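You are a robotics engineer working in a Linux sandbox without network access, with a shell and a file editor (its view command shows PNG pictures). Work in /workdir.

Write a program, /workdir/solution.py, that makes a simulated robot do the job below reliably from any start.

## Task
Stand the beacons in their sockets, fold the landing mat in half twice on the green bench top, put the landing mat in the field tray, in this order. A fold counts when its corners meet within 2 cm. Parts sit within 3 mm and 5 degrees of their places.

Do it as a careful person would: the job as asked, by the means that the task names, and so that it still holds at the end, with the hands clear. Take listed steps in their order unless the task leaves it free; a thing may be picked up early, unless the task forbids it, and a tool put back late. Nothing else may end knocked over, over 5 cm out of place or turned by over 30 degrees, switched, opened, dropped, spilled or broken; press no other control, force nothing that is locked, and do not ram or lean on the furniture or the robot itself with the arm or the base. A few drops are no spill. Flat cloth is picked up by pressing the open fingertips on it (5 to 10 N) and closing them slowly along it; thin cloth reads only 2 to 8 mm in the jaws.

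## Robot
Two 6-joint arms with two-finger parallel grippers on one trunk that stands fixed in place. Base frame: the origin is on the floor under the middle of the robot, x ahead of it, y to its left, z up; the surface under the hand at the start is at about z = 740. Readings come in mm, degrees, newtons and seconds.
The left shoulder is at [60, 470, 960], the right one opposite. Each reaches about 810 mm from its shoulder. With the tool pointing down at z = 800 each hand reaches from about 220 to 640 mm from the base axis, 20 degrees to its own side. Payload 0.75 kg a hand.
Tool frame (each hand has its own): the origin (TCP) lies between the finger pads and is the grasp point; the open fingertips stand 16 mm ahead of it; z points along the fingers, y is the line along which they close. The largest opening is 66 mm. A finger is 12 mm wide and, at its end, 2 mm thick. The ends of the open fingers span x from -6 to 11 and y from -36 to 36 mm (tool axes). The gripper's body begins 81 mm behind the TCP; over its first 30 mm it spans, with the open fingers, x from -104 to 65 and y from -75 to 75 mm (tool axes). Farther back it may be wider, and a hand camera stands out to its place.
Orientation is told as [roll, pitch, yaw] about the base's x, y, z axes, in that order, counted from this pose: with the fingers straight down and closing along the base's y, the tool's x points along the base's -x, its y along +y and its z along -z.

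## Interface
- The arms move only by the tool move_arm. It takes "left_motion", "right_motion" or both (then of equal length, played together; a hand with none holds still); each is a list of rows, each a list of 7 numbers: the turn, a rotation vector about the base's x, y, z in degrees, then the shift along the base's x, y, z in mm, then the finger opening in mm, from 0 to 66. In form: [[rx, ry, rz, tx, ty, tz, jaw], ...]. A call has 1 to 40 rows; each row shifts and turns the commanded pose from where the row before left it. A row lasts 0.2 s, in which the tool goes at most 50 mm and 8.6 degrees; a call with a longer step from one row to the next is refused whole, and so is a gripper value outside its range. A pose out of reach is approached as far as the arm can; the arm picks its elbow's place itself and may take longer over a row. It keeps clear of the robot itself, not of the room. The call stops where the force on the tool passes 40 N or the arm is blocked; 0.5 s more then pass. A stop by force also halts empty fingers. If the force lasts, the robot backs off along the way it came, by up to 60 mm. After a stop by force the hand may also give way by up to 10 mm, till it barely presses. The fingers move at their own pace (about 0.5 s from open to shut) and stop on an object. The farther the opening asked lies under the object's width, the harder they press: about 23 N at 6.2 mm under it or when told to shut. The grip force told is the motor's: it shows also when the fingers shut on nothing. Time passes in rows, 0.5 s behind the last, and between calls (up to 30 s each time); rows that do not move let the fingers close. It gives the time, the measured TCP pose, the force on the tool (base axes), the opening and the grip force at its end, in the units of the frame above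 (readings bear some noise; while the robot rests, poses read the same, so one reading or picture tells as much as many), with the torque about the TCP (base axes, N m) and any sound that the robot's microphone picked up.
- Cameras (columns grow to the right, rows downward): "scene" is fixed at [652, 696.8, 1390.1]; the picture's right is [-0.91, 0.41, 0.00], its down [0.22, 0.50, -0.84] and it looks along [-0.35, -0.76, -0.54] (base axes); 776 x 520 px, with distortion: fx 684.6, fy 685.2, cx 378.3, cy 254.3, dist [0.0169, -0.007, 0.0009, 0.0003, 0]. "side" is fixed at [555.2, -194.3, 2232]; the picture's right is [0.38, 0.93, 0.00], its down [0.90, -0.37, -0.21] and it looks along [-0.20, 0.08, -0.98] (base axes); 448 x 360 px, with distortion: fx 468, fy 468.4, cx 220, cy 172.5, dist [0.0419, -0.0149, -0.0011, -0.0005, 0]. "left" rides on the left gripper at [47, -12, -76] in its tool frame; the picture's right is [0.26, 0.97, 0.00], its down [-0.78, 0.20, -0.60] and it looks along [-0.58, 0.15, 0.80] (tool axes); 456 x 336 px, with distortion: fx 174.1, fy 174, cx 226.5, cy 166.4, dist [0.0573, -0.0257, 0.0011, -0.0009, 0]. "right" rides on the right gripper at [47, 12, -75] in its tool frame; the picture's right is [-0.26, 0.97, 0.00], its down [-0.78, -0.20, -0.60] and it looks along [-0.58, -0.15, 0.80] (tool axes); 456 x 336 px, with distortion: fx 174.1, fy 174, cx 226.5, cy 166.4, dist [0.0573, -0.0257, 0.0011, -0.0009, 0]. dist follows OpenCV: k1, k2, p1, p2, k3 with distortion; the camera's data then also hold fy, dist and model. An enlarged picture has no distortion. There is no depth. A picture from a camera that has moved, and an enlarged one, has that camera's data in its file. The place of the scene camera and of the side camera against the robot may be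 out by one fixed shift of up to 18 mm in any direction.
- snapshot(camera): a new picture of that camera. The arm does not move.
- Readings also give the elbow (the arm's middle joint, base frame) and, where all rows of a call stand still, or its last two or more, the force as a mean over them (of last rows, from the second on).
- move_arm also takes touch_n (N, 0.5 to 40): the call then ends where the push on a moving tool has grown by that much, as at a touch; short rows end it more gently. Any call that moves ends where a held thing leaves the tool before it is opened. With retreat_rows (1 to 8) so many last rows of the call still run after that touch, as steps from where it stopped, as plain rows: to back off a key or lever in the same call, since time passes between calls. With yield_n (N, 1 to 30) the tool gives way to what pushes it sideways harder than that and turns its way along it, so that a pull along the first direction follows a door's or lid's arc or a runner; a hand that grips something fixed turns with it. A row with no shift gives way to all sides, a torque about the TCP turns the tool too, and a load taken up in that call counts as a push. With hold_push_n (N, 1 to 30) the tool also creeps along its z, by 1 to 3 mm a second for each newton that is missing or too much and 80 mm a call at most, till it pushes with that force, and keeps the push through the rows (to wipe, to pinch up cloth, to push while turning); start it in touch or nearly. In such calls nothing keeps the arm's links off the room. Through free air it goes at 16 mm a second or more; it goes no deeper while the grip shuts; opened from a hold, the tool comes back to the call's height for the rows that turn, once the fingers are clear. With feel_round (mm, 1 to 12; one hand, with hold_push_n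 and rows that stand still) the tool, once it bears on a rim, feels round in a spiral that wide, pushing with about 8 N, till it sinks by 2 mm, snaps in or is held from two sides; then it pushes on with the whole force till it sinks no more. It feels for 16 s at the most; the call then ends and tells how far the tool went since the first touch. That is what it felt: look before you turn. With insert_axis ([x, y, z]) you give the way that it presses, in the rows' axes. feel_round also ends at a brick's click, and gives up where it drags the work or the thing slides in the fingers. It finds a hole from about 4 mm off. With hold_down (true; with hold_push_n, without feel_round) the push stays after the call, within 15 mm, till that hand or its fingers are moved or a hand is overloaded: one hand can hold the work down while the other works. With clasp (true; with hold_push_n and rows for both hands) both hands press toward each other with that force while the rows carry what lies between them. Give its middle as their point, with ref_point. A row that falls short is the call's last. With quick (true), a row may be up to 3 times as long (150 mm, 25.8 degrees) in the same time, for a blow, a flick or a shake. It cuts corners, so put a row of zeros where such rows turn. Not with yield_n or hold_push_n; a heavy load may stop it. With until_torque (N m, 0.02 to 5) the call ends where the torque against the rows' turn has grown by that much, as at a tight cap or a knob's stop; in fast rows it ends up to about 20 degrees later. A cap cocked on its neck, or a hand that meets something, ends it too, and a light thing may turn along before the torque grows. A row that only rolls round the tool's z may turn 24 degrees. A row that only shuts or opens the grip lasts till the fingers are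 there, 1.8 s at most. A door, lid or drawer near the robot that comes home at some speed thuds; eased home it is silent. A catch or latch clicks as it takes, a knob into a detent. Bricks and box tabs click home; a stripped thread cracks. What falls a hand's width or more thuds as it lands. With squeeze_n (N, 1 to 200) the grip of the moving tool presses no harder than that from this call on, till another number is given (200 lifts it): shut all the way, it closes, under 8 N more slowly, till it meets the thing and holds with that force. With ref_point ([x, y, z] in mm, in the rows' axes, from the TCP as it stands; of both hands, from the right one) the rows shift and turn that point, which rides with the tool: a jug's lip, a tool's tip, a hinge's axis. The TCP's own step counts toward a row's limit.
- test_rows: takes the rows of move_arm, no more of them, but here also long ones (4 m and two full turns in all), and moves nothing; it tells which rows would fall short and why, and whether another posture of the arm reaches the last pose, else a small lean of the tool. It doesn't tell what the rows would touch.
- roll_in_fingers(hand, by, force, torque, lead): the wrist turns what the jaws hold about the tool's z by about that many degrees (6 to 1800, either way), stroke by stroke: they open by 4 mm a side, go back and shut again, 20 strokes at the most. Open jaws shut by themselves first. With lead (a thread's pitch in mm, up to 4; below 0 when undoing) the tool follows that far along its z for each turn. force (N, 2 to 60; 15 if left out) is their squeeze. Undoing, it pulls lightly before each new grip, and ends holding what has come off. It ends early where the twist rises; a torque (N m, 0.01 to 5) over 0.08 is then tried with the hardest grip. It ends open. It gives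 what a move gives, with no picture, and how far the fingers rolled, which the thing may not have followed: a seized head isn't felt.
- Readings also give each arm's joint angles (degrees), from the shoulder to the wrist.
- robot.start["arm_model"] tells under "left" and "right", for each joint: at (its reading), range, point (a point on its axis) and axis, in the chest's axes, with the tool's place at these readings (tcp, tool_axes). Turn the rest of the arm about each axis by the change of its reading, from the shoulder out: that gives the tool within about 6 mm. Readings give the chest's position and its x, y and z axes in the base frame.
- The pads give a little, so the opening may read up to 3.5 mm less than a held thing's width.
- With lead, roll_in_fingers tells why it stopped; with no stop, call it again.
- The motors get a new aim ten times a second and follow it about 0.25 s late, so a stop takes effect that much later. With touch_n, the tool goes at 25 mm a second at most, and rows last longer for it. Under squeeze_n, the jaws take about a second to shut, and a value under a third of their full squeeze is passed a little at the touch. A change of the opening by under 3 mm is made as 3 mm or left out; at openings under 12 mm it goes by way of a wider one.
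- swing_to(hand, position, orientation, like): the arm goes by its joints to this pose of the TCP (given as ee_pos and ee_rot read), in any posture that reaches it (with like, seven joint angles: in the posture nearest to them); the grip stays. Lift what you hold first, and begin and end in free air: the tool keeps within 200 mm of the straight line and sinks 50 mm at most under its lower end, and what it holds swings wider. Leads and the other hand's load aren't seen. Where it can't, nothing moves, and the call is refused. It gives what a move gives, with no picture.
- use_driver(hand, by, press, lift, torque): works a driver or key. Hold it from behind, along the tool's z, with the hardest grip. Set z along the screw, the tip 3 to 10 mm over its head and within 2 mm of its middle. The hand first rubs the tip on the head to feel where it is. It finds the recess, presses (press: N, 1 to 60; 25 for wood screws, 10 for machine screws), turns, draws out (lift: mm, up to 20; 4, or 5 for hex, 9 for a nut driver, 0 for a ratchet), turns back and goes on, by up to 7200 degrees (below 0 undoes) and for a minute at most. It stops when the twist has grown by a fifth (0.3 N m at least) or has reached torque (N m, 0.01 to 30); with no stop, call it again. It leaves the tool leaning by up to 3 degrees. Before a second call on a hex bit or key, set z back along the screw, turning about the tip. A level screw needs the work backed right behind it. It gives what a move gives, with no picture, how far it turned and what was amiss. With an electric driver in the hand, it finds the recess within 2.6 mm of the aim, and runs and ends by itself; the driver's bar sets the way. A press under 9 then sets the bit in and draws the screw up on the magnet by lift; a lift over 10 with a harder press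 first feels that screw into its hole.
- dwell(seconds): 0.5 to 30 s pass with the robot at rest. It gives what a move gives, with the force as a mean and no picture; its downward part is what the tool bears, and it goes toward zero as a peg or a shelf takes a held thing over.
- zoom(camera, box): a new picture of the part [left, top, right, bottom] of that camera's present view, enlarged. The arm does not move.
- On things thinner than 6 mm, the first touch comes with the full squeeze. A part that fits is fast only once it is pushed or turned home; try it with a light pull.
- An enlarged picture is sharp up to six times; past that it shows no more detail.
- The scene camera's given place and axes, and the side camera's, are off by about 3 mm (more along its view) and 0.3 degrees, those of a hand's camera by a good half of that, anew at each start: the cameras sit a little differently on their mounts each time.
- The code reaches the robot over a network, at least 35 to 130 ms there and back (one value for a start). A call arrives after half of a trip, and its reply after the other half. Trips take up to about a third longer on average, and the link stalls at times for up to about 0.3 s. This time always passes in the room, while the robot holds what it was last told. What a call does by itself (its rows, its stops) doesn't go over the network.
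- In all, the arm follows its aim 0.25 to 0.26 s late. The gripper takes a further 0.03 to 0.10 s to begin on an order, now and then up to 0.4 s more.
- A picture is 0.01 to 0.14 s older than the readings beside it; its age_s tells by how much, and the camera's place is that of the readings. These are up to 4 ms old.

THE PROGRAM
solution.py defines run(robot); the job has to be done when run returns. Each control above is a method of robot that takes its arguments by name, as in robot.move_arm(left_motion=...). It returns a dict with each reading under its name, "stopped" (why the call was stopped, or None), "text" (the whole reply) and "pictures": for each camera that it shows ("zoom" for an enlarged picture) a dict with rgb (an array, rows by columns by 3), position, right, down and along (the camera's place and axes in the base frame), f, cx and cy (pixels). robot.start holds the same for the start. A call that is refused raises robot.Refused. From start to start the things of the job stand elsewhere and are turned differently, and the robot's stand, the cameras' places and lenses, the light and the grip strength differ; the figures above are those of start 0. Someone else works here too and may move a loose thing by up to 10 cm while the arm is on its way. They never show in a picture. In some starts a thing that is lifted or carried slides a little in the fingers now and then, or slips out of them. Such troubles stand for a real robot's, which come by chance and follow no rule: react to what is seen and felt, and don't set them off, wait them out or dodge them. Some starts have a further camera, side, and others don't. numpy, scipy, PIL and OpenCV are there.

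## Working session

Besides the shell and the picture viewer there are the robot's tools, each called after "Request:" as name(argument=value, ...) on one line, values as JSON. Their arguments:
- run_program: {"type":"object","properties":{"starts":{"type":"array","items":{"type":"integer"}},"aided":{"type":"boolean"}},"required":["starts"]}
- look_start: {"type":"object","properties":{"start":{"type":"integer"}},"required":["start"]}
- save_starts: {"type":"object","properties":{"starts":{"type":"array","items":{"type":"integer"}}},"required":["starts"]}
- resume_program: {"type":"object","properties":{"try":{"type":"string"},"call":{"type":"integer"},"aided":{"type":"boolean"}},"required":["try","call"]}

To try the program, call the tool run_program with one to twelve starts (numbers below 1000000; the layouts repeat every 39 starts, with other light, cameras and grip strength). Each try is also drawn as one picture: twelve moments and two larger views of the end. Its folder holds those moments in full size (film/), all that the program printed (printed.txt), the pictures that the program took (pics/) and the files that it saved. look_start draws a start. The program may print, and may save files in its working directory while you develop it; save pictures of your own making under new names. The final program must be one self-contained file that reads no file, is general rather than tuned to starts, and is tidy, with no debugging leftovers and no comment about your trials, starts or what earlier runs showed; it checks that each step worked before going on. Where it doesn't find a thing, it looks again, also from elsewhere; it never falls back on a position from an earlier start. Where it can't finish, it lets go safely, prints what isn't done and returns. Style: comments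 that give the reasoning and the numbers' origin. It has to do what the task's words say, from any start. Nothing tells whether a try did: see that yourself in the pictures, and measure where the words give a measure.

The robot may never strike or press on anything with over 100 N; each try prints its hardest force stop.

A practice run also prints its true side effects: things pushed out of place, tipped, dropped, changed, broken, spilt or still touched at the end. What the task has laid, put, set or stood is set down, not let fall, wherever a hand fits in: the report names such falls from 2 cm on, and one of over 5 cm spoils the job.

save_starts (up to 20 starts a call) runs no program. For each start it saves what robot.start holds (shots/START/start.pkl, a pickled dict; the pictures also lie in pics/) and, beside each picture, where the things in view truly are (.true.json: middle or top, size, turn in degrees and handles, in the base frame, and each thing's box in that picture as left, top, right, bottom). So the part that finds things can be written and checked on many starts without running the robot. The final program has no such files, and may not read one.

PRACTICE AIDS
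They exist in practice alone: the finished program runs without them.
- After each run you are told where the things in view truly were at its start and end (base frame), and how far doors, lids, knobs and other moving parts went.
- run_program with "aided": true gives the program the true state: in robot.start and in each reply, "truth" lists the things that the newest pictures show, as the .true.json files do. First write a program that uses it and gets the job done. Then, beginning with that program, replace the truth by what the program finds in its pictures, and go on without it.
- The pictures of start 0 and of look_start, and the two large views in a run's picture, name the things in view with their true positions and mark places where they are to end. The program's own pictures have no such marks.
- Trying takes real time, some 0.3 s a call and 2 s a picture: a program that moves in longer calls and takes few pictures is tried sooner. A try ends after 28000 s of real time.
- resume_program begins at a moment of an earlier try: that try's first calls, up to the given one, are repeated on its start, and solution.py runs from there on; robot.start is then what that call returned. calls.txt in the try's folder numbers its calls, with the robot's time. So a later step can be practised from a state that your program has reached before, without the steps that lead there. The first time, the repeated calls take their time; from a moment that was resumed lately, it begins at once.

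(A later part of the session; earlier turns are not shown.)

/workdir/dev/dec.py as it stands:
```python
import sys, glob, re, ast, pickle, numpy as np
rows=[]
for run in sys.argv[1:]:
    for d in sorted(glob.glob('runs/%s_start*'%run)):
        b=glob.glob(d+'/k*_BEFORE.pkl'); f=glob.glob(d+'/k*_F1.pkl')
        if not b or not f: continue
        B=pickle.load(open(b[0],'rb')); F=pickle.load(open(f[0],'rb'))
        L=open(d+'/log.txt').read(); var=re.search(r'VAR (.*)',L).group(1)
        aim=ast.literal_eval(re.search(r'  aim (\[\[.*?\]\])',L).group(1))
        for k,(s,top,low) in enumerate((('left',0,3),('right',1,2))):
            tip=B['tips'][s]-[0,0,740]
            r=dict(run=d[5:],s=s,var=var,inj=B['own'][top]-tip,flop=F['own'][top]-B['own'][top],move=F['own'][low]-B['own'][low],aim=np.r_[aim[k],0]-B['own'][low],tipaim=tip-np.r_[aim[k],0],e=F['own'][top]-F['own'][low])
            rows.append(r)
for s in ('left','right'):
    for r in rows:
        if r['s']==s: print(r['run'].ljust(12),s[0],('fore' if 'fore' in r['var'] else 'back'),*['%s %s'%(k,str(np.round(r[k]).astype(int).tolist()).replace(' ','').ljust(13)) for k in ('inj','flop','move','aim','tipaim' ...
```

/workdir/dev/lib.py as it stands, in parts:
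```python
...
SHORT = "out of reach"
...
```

```bash
cd /workdir; python3 dev/dec.py 030 | cut -c5-; for s in 17 3 6 7 20 11 14 16 19 24 33; do echo "== $s $(grep -E '^VAR' runs/030_start$s/log.txt)"; awk '/^FOLD1/{p=1} p' runs/030_start$s/log.txt | grep -E "^(FOLD1|  DOWN|  SHUT|  EASED|DRAWN|BEFORE|WIPED|  aim|F2=|IN=)" | sed 's/, /,/g; s/far.*//' | cut -c1-125; done
```

```text
start11  l back inj [1,2,4]       flop [6,7,-12]     move [-3,5,0]      aim [-1,4,0]      tipaim [-8,-13,9]    e [1,-5,1]     
start14  l back inj [-2,5,2]      flop [36,1,-7]     move [-1,1,0]      aim [-2,0,0]      tipaim [-17,-12,5]   e [17,-7,0]    
start16  l back inj [0,2,5]       flop [7,3,-9]      move [0,1,-1]      aim [-2,-3,-1]    tipaim [-10,-11,8]   e [-5,-10,4]   
start17  l back inj [3,12,6]      flop [15,5,-9]     move [-1,2,-1]     aim [-2,0,-1]     tipaim [-18,-16,4]   e [-1,-1,1]    
start19  l back inj [1,4,1]       flop [14,-3,3]     move [1,0,5]       aim [-1,2,0]      tipaim [-15,-12,4]   e [-2,-8,3]    
start20  l back inj [1,7,7]       flop [7,6,1]       move [1,2,0]       aim [1,0,0]       tipaim [-15,-16,3]   e [-7,-5,11]   
start24  l back inj [1,6,2]       flop [8,5,-3]      move [-1,2,0]      aim [-1,-2,0]     tipaim [-11,-11,8]   e [-2,-4,7]    
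start3   l back inj [0,10,6]      flop [9,3,-8]      move [-3,2,0]      aim [2,2,0]       tipaim [-11,-17,8]   e [3,-4,6]     
start33  l back inj [1,4,0]       flop [16,0,0]      move [1,0,0]       aim [3,-5,0]      tipaim [-17,-13,4]   e [2,-13,4]    
start6   l back inj [1,6,10]      flop [7,13,-11]    move [-3,3,-4]     aim [2,-9,-4]     tipaim [-15,-16,3]   e [-2,-9,2]    
start7   l back inj [2,12,8]      flop [9,5,-11]     move [1,-1,0]      aim [-1,-12,0]    tipaim [-11,-17,10]  e [-2,-11,7]   
start11  r back inj [-2,-12,-1]   flop [13,-1,5]     move [0,-1,0]      aim [-5,2,0]      tipaim [-11,16,9]    e [-5,6,13]    
start14  r back inj [1,-3,5]      flop [38,4,0]      move [4,0,-3]      aim [-3,1,-3]     tipaim [-17,13,3]    e [15,15,8]    
start16  r back inj [3,-7,18]     flop [32,1,-15]    move [0,0,0]       aim [-4,2,0]      tipaim [-11,12,8]    e [20,8,11]    
start17  r back inj [4,-7,3]      flop [36,7,5]      move [3,1,0]       aim [-7,1,0]      tipaim [-18,15,3]    e [13,15,11]   
start19  r back inj [0,4,20]      flop [33,-2,-22]   move [2,0,0]       aim [-3,-3,0]     tipaim [-16,10,4]    e [12,9,2]     
start20  r back inj [-2,-16,12]   flop [4,-3,-3]     move [0,0,1]       aim [-2,1,-5]     tipaim [-18,18,3]    e [-18,0,6]    
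start24  r back inj [2,-7,1]      flop [-4,-7,-1]    move [-1,-1,4]     aim [-6,4,-5]     tipaim [-10,13,10]   e [-17,4,1]    
start3   r back inj [-3,-3,5]     flop [30,5,-7]     move [5,1,0]       aim [-2,-6,0]     tipaim [-11,17,8]    e [9,12,6]     
start33  r back inj [-1,-3,23]    flop [44,-4,-22]   move [0,0,0]       aim [-3,1,0]      tipaim [-18,12,4]    e [22,6,5]     
start6   r back inj [2,-20,15]    flop [19,3,-6]     move [0,0,4]       aim [-8,2,-7]     tipaim [-18,16,3]    e [-5,0,1]     
start7   r back inj [2,4,18]      flop [15,-8,-22]   move [0,0,0]       aim [-6,3,0]      tipaim [-11,17,9]    e [0,16,5]     
== 17 VAR inset 13.0 low 4 jaws2 66.0 second (6, 22, 54) over 58
FOLD1 err [-1,-1,1] [13,15,11] open 0.44
  DOWN [[-10,318,1],[18,-15,14],[9,-30,0],[-8,317,0]] tips [415,-77,0] spread 349
  SHUT 2.2 [[-14,283,2],[13,-2,19],[3,-2,1],[-15,286,0]] tips [415,-73,0] spread 289
  EASED [[-5,278,2],[14,-2,38],[4,-3,20],[-9,281,0]] tips [414,-73,20] spread 287
DRAWN [[410,70,2],[439,-162,147],[429,-162,128],[410,70,0]] tips [[296,-179,113],[426,-159,129]] 
BEFORE [[419,62,2],[419,30,25],[407,33,7],[416,59,0]] tips [[277,28,4],[401,35,4]] 
  aim [[412,58]]
WIPED [[423,97,3],[415,73,30],[403,81,14],[417,90,0]] tips [[270,78,0],[399,90,9]] 
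F2= [[1,-1,2],[8,15,1],[-9,-5,15],[-1,-8,0]] at [419,99] spread 30 flat 26 open 0.19
IN= [[-25,7,6],[20,14,13],[10,-15,16],[-4,-6,4]] at [477,-422] spread 46 flat 46 open 0.15
== 3 VAR inset 13.0 low 9 jaws2 66.0 second (9, 3, 0) over 44
FOLD1 err [3,-4,6] [9,12,6] open 0.45
  DOWN [[-4,320,6],[13,-18,8],[6,-30,1],[-8,323,0]] tips [459,-73,0] spread 353
  SHUT 2.2 [[-12,281,8],[11,-1,23],[3,2,2],[-13,284,0]] tips [457,-67,0] spread 287
  EASED [[-7,274,7],[11,-1,44],[3,2,22],[-9,276,0]] tips [459,-67,21] spread 281
DRAWN [[441,84,2],[478,-159,151],[470,-156,130],[439,83,0]] tips [[342,-185,112],[467,-158,128]] 
BEFORE [[439,79,0],[443,64,32],[434,77,15],[441,77,0]] tips [[302,64,7],[426,78,9]] 
  aim [[440,81]]
F2= [[8,-13,1],[-8,27,9],[-7,2,15],[8,-15,0]] at [433,93] spread 46 flat 45 open 0.21
IN= [[-21,5,4],[19,11,4],[20,-9,16],[-18,-7,4]] at [467,-422] spread 44 flat 42 open 0.17
== 6 VAR inset 13.0 low 4 jaws2 56.0 second (11, 14, 40) over 44
FOLD1 err [-2,-9,2] [-5,0,1] open 0.43
  DOWN [[-35,313,2],[9,-21,9],[17,-18,0],[-31,320,0]] tips [431,-83,0] spread 344
  SHUT 1.6 [[-58,279,3],[-6,-4,10],[13,-2,4],[-52,288,1]] tips [432,-78,1] spread 296
  EASED [[-57,277,2],[-5,-4,27],[13,-2,21],[-50,286,0]] tips [432,-81,17] spread 296
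DRAWN [[372,75,2],[441,-161,136],[460,-159,130],[380,82,0]] tips [[313,-185,117],[446,-156,127]] 
BEFORE [[375,72,6],[417,27,22],[436,30,17],[382,74,0]] tips [[291,19,10],[423,33,13]] 
  aim [[430,47]]
WIPED [[376,82,5],[417,56,10],[429,55,11],[386,80,0]] tips [[285,58,2],[419,74,17]] 
F2= [[-26,13,0],[14,-8,4],[28,-15,9],[-15,10,0]] at [401,72] spread 61 flat 60 open 0.2
IN= [[-25,5,5],[8,-1,8],[29,-14,15],[-12,10,4]] at [473,-417] spread 59 flat 58 open 0.17
== 7 VAR inset 13.0 low 9 jaws2 56.0 second (6, 22, 54) over 58
FOLD1 err [-2,-11,7] [0,16,5] open 0.45
  DOWN [[3,313,4],[20,-9,4],[20,-26,0],[7,321,0]] tips [440,-80,0] spread 347
  SHUT 2.0 [[-14,285,3],[6,-2,11],[17,-2,7],[-7,295,2]] tips [439,-75,1] spread 298
  EASED [[-7,279,1],[6,-2,32],[17,-2,27],[-2,288,0]] tips [441,-75,21] spread 292
DRAWN [[420,63,1],[453,-160,139],[464,-160,134],[425,71,0]] tips [[324,-183,143],[447,-157,127]] 
BEFORE [[424,60,1],[416,37,17],[427,38,11],[428,63,0]] tips [[286,35,12],[409,42,7]] 
  aim [[421,62]]
WIPED [[424,60,1],[413,47,17],[420,54,19],[428,63,0]] tips [[286,38,7],[409,49,7]] 
F2= [[2,-2,1],[-10,1,3],[3,1,8],[6,1,0]] at [423,61] spread 16 flat 16 open 0.19
IN= [[4,-2,5],[-9,0,5],[5,-4,15],[-1,7,4]] at [494,-408] spread 18 flat 15 open 0.18
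== 20 VAR inset 13.0 low 4 jaws2 56.0 second (9, 3, 0) over 58
FOLD1 err [-7,-5,11] [-18,0,6] open 0.46
  DOWN [[-6,321,11],[1,-24,11],[17,-25,0],[2,324,0]] tips [435,-83,0] spread 350
  SHUT 1.9 [[-9,290,10],[1,-2,6],[14,-2,6],[-2,295,0]] tips [435,-79,0] spread 297
  EASED [[-3,287,11],[1,-2,24],[14,-1,24],[5,291,0]] tips [435,-81,19] spread 293
DRAWN [[427,87,10],[446,-158,134],[459,-158,134],[433,93,0]] tips [[314,-180,110],[445,-156,129]] 
BEFORE [[434,84,2],[419,81,8],[432,82,8],[438,84,0]] tips [[294,71,8],[421,81,8]] 
  aim [[434,85]]
F2= [[4,-6,1],[-16,6,16],[3,7,11],[9,-6,0]] at [429,85] spread 32 flat 28 open 0.22
IN= [[-8,-4,4],[-10,9,17],[9,5,13],[9,-11,4]] at [492,-452] spread 31 flat 28 open 0.2
== 11 VAR inset 9.0 low 9 jaws2 66.0 second (11, 14, 40) over 44
FOLD1 err [1,-5,1] [-5,6,13] open 0.47
  DOWN [[0,307,1],[11,-24,15],[16,-30,0],[0,312,0]] tips [455,-75,0] spread 343
  SHUT 2.1 [[-12,276,1],[14,0,15],[11,0,1],[-11,282,0]] tips [455,-71,1] spread 283
  EASED [[-8,272,1],[15,0,34],[12,1,20],[-9,277,0]] tips [454,-72,21] spread 281
DRAWN [[425,67,5],[481,-161,142],[478,-161,128],[424,72,0]] tips [[335,-194,127],[466,-159,129]] 
BEFORE [[423,64,1],[419,48,18],[415,53,5],[425,65,0]] tips [[282,23,50],[406,52,7]] 
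  aim [[421,67]]
WIPED [[424,64,1],[417,55,21],[414,51,14],[426,65,0]] tips [[282,23,48],[409,56,10]] 
F2= [[5,-4,1],[-6,10,9],[-7,-3,15],[7,-3,0]] at [420,68] spread 21 flat 18 open 0.2
IN= [[-6,11,4],[2,16,9],[18,-16,18],[-15,-10,4]] at [440,-378] spread 39 flat 36 open 0.16
== 14 VAR inset 9.0 low 4 jaws2 66.0 second (6, 22, 54) over 44
FOLD1 err [17,-7,0] [15,15,8] open 0.46
  DOWN [[6,317,0],[9,-19,8],[-6,-35,0],[-9,322,0]] tips [431,-89,0] spread 357
  SHUT 1.9 [[-25,289,0],[-3,-1,24],[-6,-11,0],[-31,291,0]] tips [432,-83,0] spread 304
  EASED [[-25,286,0],[-3,-1,42],[-11,-25,0],[-31,291,0]] tips [432,-84,19] spread 317
DRAWN [[390,85,0],[434,-159,152],[422,-210,98],[384,85,0]] tips [[303,-184,122],[438,-158,129]] 
BEFORE [[395,87,0],[381,46,25],[358,30,2],[386,84,0]] tips [[254,43,27],[384,57,4]] 
  aim [[396,78]]
WIPED [[397,86,0],[380,56,27],[366,35,2],[386,82,0]] tips [[254,43,25],[384,63,8]] 
F2= [[16,14,0],[-3,12,16],[-16,-36,2],[4,10,0]] at [381,72] spread 59 flat 59 open 0.2
IN= [[-6,25,4],[10,3,18],[-2,-37,9],[-2,9,4]] at [427,-446] spread 62 flat 62 open 0.17
== 16 VAR inset 9.0 low 9 jaws2 66.0 second (9, 3, 0) over 58
FOLD1 err [-5,-10,4] [20,8,11] open 0.42
  DOWN [[-22,315,4],[15,-22,15],[-4,-33,0],[-16,325,0]] tips [405,-70,0] spread 358
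  SHUT 1.8 [[-30,277,4],[11,-5,20],[-11,-55,4],[-32,293,3]] tips [404,-66,0] spread 348
  EASED [[-20,272,4],[11,-4,39],[-16,-59,22],[-29,290,3]] tips [404,-68,19] spread 350
DRAWN [[383,67,4],[425,-165,147],[400,-218,132],[375,83,0]] tips [[285,-184,114],[414,-159,127]] 
BEFORE [[391,54,4],[370,54,23],[319,-26,29],[381,69,0]] tips [[240,54,19],[362,66,9]] 
  aim [[375,69]]
F2= [[21,6,4],[6,50,5],[-39,-74,25],[13,17,0]] at [367,45] spread 133 flat 132 open 0.21
== 19 VAR inset 9.0 low 4 jaws2 56.0 second (11, 14, 40) over 58
FOLD1 err [-2,-8,3] [12,9,2] open 0.47
  DOWN [[-1,318,8],[14,-18,3],[7,-25,0],[1,326,6]] tips [435,-85,0] spread 352
  SHUT 2.1 [[-10,280,7],[15,-3,15],[6,-1,1],[-2,288,8]] tips [436,-78,1] spread 291
  EASED [[-4,277,5],[16,-2,34],[7,-1,20],[4,284,5]] tips [436,-80,18] spread 287
DRAWN [[421,67,2],[460,-165,140],[452,-162,127],[429,73,0]] tips [[320,-181,134],[444,-159,127]] 
BEFORE [[420,64,1],[430,47,14],[422,54,3],[430,67,0]] tips [[295,52,8],[413,56,0]] 
  aim [[428,72]]
WIPED [[422,73,8],[427,82,41],[426,91,26],[431,68,0]] tips [[292,89,2],[420,97,22]] 
F2= [[-8,-14,1],[5,30,4],[4,2,8],[0,-19,0]] at [433,88] spread 50 flat 49 open 0.22
IN= [[-26,-1,6],[-10,44,5],[39,-18,7],[-3,-26,4]] at [460,-393] spread 79 flat 79 open 0.21
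== 24 VAR inset 9.0 low 9 jaws2 56.0 second (6, 22, 54) over 44
FOLD1 err [-2,-4,7] [-17,4,1] open 0.45
  DOWN [[16,320,7],[-4,-21,12],[15,-27,0],[19,323,0]] tips [410,-88,0] spread 350
  SHUT 2.1 [[-9,293,1],[4,-3,26],[12,-2,0],[0,299,0]] tips [410,-83,0] spread 303
  EASED [[-4,290,2],[4,-3,43],[12,-2,17],[5,294,0]] tips [408,-85,17] spread 300
DRAWN [[395,96,2],[418,-165,154],[427,-163,129],[407,100,0]] tips [[281,-181,114],[414,-160,129]] 
BEFORE [[397,99,0],[396,50,24],[405,66,2],[410,96,0]] tips [[265,57,21],[393,69,2]] 
  aim [[408,90]]
WIPED [[397,98,0],[394,55,32],[407,70,5],[410,95,0]] tips [[264,59,18],[396,76,8]] 
F2= [[-8,25,0],[-5,-33,20],[7,-14,5],[6,22,0]] at [405,72] spread 62 flat 59 open 0.18
IN= [[-15,19,5],[8,-22,39],[17,-18,6],[-9,21,4]] at [479,-416] spread 59 flat 50 open 0.16
== 33 VAR inset 9.0 low 4 jaws2 56.0 second (9, 3, 0) over 44
FOLD1 err [2,-13,4] [22,6,5] open 0.39
  DOWN [[-32,325,4],[15,-12,9],[-6,-16,0],[-31,338,0]] tips [400,-79,0] spread 355
  SHUT 1.9 [[-45,295,6],[4,-1,15],[-8,-2,0],[-37,311,0]] tips [400,-75,0] spread 316
  EASED [[-32,291,6],[4,-2,33],[-7,-3,19],[-26,306,0]] tips [400,-77,19] spread 312
DRAWN [[357,95,2],[411,-159,144],[400,-160,130],[363,108,0]] tips [[271,-167,113],[407,-157,130]] 
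BEFORE [[370,85,5],[359,87,21],[347,91,6],[374,95,0]] tips [[225,94,27],[356,93,8]] 
  aim [[367,97]]
F2= [[11,-19,5],[-14,40,0],[-12,-11,6],[16,-10,0]] at [358,105] spread 64 flat 64 open 0.21
IN= [[12,-10,9],[-32,35,10],[10,-11,8],[9,-14,4]] at [448,-393] spread 64 flat 64 open 0.19
```

```bash
cd /workdir && python3 dev/kv.py 6 320 0 $(for s in 17 3 6 7 20 11 14 16 19 24 33; do ls runs/030_start$s/k*_F2.pkl; ls runs/030_start$s/k*_IN.pkl 2>/dev/null || ls runs/030_start$s/k*_F1.pkl; done)
```

```text
(no output)
```

View /workdir/view/a.png

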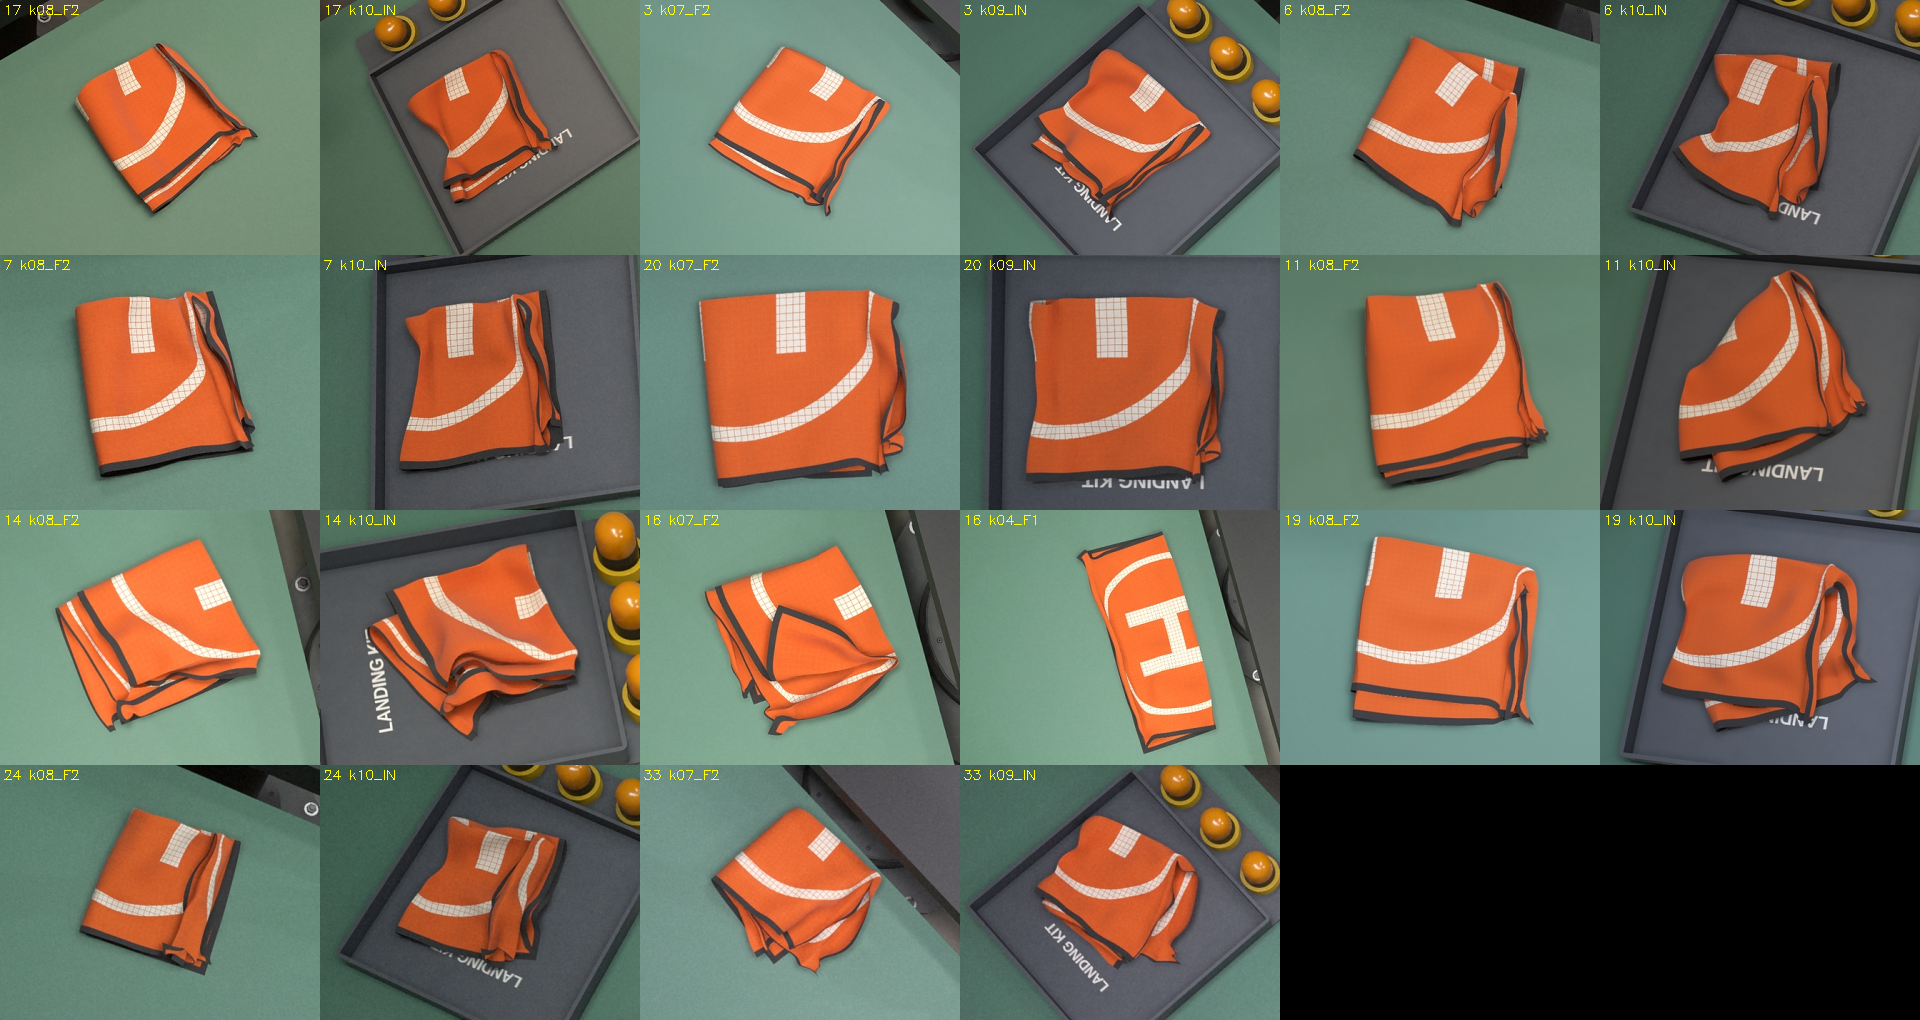

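```bash
cd /workdir
ls runs/030_start3/film; for s in 3 7 11 20; do awk '/^F2=/{p=1} p' runs/030_start$s/log.txt | grep -v "fit d\|TRUE" | cut -c1-130; done | head -90
```

```text
00_0s.png
01_15s.png
02_31s.png
03_47s.png
04_63s.png
05_80s.png
06_104s.png
07_125s.png
08_148s.png
09_176s.png
10_210s.png
11_238s.png
F2= [[8, -13, 1], [-8, 27, 9], [-7, 2, 15], [8, -15, 0]] at [433, 93] spread 46 flat 45 open 0.21
  tray score 0.25
tray side [268.9, -443.3] -1.0
 207 t=209 r [394.5,-56.8,834.2] [0.7,-0.4,7.7] F[-8,-10,-1] o32.0 g0 squeeze_n  
  edge d56 off -3.1
 209 t=210 r [394.6,-46.7,801.2] [1.6,-0.1,7.6] F[-8,-11,2] o32.0 g0   
  edge d58 off 0.8
 211 t=211 r [396.2,-45.2,785.1] [1.4,0.0,8.0] F[-9,-10,2] o32.0 g0   
 212 t=212 r [399.3,-43.7,779.6] [2.0,-0.7,8.0] F[2,3,2] o32.0 g0   
 213 t=213 r [396.6,-50.3,767.1] [0.1,0.5,7.5] F[-8,-11,2] o32.0 g0   
 214 t=214 r [395.9,-48.0,766.5] [-0.3,0.2,8.0] F[-10,-12,2] o32.0 g0   
 215 t=217 r [396.5,-46.8,758.2] [-0.1,0.0,8.0] F[-6,-9,6] o32.0 g0 hold_push_n hold_down  
 216 t=219 r [396.2,-44.2,758.0] [0.2,-0.4,8.0] F[-1,-1,7] o2.0 g22 hold_push_n  
 217 t=220 r [393.4,-48.3,758.2] [-0.7,0.6,8.0] F[3,3,-1] o2.0 g21   
 218 t=221 r [393.9,-48.7,767.1] [-1.2,0.9,8.0] F[3,6,-5] o2.0 g21   
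 219 t=222 r [397.5,-43.1,776.8] [0.3,-0.4,7.9] F[7,10,-3] o2.0 g21   
PINCH [('right', 2.0, 21.2, 0, [398, -43, 761])]
SPINE [[445, 62, 0], [429, 103, 4], [433, 75, 16], [443, 60, 0]] tips [[236, 617, 314], [398, -43, 21]] far 24 open 0.18
 221 t=230 r [422.4,-504.1,795.7] [2.3,-0.1,-0.8] F[6,0,-3] o2.0 g21   
 222 t=231 r [425.3,-529.5,782.5] [0.3,-1.6,-1.1] F[2,0,3] o2.0 g22   
 223 t=231 r [420.0,-532.6,771.2] [-0.2,-0.1,-1.0] F[0,0,2] o2.0 g22   
 224 t=232 r [419.6,-533.5,770.4] [-0.3,-0.1,-0.9] F[4,0,2] o20.0 g0   
 225 t=234 r [411.4,-532.4,831.2] [0.0,2.1,-0.8] F[-2,1,-6] o20.0 g0   
 226 t=235 r [420.7,-533.7,845.3] [-0.3,0.2,-0.8] F[-1,1,-6] o20.0 g0   
 227 t=237 r [242.0,-627.0,1056.1] [0.6,-1.3,-0.6] F[0,0,-6] o20.0 g0   
mat [[507, -549], [495, -410], [334, -395], [352, -578]] area 0.23 True
IN [[447, -417, 4], [487, -411, 4], [487, -431, 16], [449, -429, 4]] tips [[235, 617, 314], [242, -627, 300]] far 39 open 0.17
IN= [[-21, 5, 4], [19, 11, 4], [20, -9, 16], [-18, -7, 4]] at [467, -422] spread 44 flat 42 open 0.17
F2= [[2, -2, 1], [-10, 1, 3], [3, 1, 8], [6, 1, 0]] at [423, 61] spread 16 flat 16 open 0.19
  tray score 0.25
tray side [270.0, -447.0] -0.0
 210 t=218 r [344.9,-76.2,835.2] [1.1,-0.1,-1.7] F[-6,-6,0] o31.9 g0 squeeze_n  
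  edge d56 off -7.1
 212 t=219 r [348.7,-73.8,800.3] [1.2,0.4,-1.5] F[-5,-7,1] o31.9 g0   
  edge d58 off -0.0
 214 t=220 r [351.4,-71.2,787.4] [2.4,-0.5,-1.2] F[1,2,3] o31.9 g0   
 215 t=221 r [349.0,-75.8,776.2] [1.4,-0.2,-1.2] F[1,1,3] o31.9 g0   
 216 t=222 r [347.0,-77.1,766.6] [-0.1,0.4,-1.3] F[-5,-8,1] o31.9 g0   
 217 t=223 r [347.2,-74.8,766.5] [-0.0,0.2,-1.9] F[-5,-6,2] o31.9 g0   
 218 t=226 r [348.8,-72.3,756.6] [0.6,-0.2,-1.9] F[-6,-8,6] o31.8 g0 hold_push_n hold_down  
 219 t=228 r [349.2,-70.1,756.7] [0.6,-0.5,-1.5] F[-4,-6,6] o2.5 g20 hold_push_n  
 220 t=229 r [344.9,-75.7,757.2] [-1.0,0.6,-1.5] F[2,2,-2] o2.5 g20   
 221 t=230 r [347.2,-72.8,770.3] [-0.2,0.1,-1.5] F[-1,-1,-4] o2.5 g19   
 222 t=231 r [348.7,-70.6,775.3] [0.4,-0.3,-1.5] F[1,0,-4] o2.5 g20   
PINCH [('right', 2.5, 19.6, 1, [349, -70, 759])]
SPINE [[420, 42, 1], [408, 45, 2], [423, 42, 11], [424, 44, 0]] tips [[239, 617, 315], [349, -70, 19]] far 11 open 0.16
 224 t=238 r [431.1,-493.6,820.0] [2.8,-1.8,0.1] F[2,0,3] o2.5 g20   
 225 t=240 r [425.4,-519.3,773.8] [0.2,-0.0,-0.1] F[2,1,2] o2.5 g20   
 226 t=240 r [422.3,-520.8,770.2] [-0.1,-0.0,-0.0] F[2,0,3] o2.5 g20   
 227 t=241 r [422.2,-521.6,769.8] [-0.3,-0.0,0.2] F[1,0,2] o20.5 g0   
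 228 t=243 r [414.5,-520.8,830.4] [-0.1,2.0,0.1] F[-1,0,-5] o20.5 g0   
 229 t=244 r [421.9,-522.0,845.9] [-0.2,0.3,0.1] F[0,0,-6] o20.5 g0   
 230 t=246 r [244.8,-626.7,1055.8] [0.6,-0.9,-0.2] F[1,0,-5] o20.5 g0   
mat [[498, -567], [502, -405], [334, -409], [343, -561]] area 0.22 True
IN [[498, -411, 5], [485, -409, 5], [499, -413, 15], [493, -402, 4]] tips [[239, 617, 316], [245, -627, 300]] far 16 open 0.18
IN= [[4, -2, 5], [-9, 0, 5], [5, -4, 15], [-1, 7, 4]] at [494, -408] spread 18 flat 15 open 0.18
F2= [[5, -4, 1], [-6, 10, 9], [-7, -3, 15], [7, -3, 0]] at [420, 68] spread 21 flat 18 open 0.2
  tray score 0.24
tray side [271.3, -445.8] 0.1
 213 t=204 r [376.0,-66.1,834.7] [0.9,0.6,11.0] F[-7,-8,1] o32.1 g0 squeeze_n  
  edge d56 off -9.8
 215 t=205 r [374.1,-66.0,805.7] [1.9,-0.2,11.2] F[2,2,3] o32.1 g0   
  edge d58 off 1.7
 217 t=206 r [374.8,-67.9,783.1] [1.9,-0.0,11.2] F[1,2,3] o32.1 g0   
 218 t=206 r [374.6,-71.6,772.1] [0.6,0.5,11.1] F[-7,-8,2] o32.1 g0   
 219 t=207 r [375.4,-70.2,771.8] [0.4,0.0,11.3] F[-3,-5,3] o32.1 g0   
 220 t=208 r [375.6,-68.4,766.7] [0.2,0.0,11.3] F[-6,-8,2] o32.1 g0   
 221 t=211 r [376.6,-67.0,754.9] [0.4,-0.3,11.2] F[-2,-4,8] o31.9 g0 hold_push_n hold_down  
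 222 t=215 r [376.1,-64.4,755.2] [0.4,-0.7,11.3] F[-6,-6,6] o1.7 g19 hold_push_n  
 223 t=216 r [371.2,-70.0,755.4] [-1.1,1.0,11.4] F[2,1,-2] o1.7 g20   
 224 t=217 r [374.1,-66.0,769.5] [-0.1,-0.1,11.5] F[0,0,-5] o1.7 g20   
 225 t=218 r [376.7,-65.0,776.9] [0.3,-0.7,11.2] F[-1,0,-5] o1.7 g19   
PINCH [('right', 1.7, 19.2, 2, [377, -65, 761])]
SPINE [[431, 48, 0], [423, 61, 8], [422, 50, 16], [432, 48, 0]] tips [[235, 614, 319], [377, -65, 21]] far 18 open 0.18
 227 t=225 r [424.0,-492.0,796.7] [2.4,-1.3,-0.1] F[-3,1,-3] o1.7 g19   
 228 t=226 r [423.8,-516.7,779.5] [0.5,-0.9,-0.0] F[-6,1,3] o1.7 g19   
 229 t=226 r [425.3,-520.9,771.6] [-0.5,-0.2,0.1] F[-6,1,3] o1.7 g20   
 230 t=227 r [426.7,-519.6,771.0] [-0.2,-0.3,-0.0] F[-4,1,2] o1.7 g20   
 231 t=228 r [426.7,-518.7,771.0] [-0.2,-0.3,-0.1] F[-3,-1,1] o19.5 g0   
 232 t=229 r [422.4,-518.1,831.6] [0.1,1.7,-0.1] F[0,0,-5] o19.5 g0   
 233 t=230 r [427.3,-518.6,845.2] [-0.1,-0.1,0.3] F[0,0,-7] o19.5 g0   
 234 t=232 r [244.6,-623.8,1057.1] [0.9,-1.2,0.1] F[1,1,-5] o19.5 g0   
mat [[513, -488], [430, -355], [297, -456], [418, -545]] area 0.21 True
IN [[434, -367, 4], [442, -362, 9], [458, -394, 18], [425, -388, 4]] tips [[235, 614, 318], [245, -624, 301]] far 36 open 0.16
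IN= [[-6, 11, 4], [2, 16, 9], [18, -16, 18], [-15, -10, 4]] at [440, -378] spread 39 flat 36 open 0.16
F2= [[4, -6, 1], [-16, 6, 16], [3, 7, 11], [9, -6, 0]] at [429, 85] spread 32 flat 28 open 0.22
  tray score 0.28
tray side [278.7, -497.6] -0.4
 219 t=206 r [365.3,-50.4,829.2] [1.2,0.8,6.8] F[-7,-9,0] o31.8 g0 squeeze_n  
  edge d58 off -3.3
```

```bash
cd /workdir && ls && ls src dev && wc -l src/*.py dev/e22.py
```

```text
__pycache__
build.py
dev
pics
runs
shots
solution.py
src
start0
view
dev:
after.py
base0.py
c0.py
c1.py
cam.py
camerr.py
col.py
dec.py
e1.py
e10.py
e11.py
e12.py
e13.py
e14.py
e15.py
e16.py
e17.py
e18.py
e19.py
e2.py
e20.py
e21.py
e22.py
e3.py
e4.py
e5.py
e6.py
e7.py
e8.py
e9.py
h.py
kin.py
kv.py
last.sh
lib.py
m.py
mock.py
mont.py
old_60.py
old_60_027.py
old_60_028.py
old_60_029.py
old_60_midlift.py
pio.py
reg.py
search.py
study.py
summ.py
t_b.py
t_kit.py
t_ly.py
t_ly2.py
t_mat.py
t_tray.py
tidy0.py
vis0.py
wb.py

src:
05_dev.py
10_geometry.py
20_vision.py
22_kit.py
25_mat.py
30_rig.py
35_room.py
40_beacons.py
50_pinch.py
60_fold.py
   79 src/05_dev.py
  156 src/10_geometry.py
  252 src/20_vision.py
  196 src/22_kit.py
   64 src/25_mat.py
  174 src/30_rig.py
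   86 src/35_room.py
  239 src/40_beacons.py
  162 src/50_pinch.py
  211 src/60_fold.py
   24 dev/e22.py
 1643 total
```

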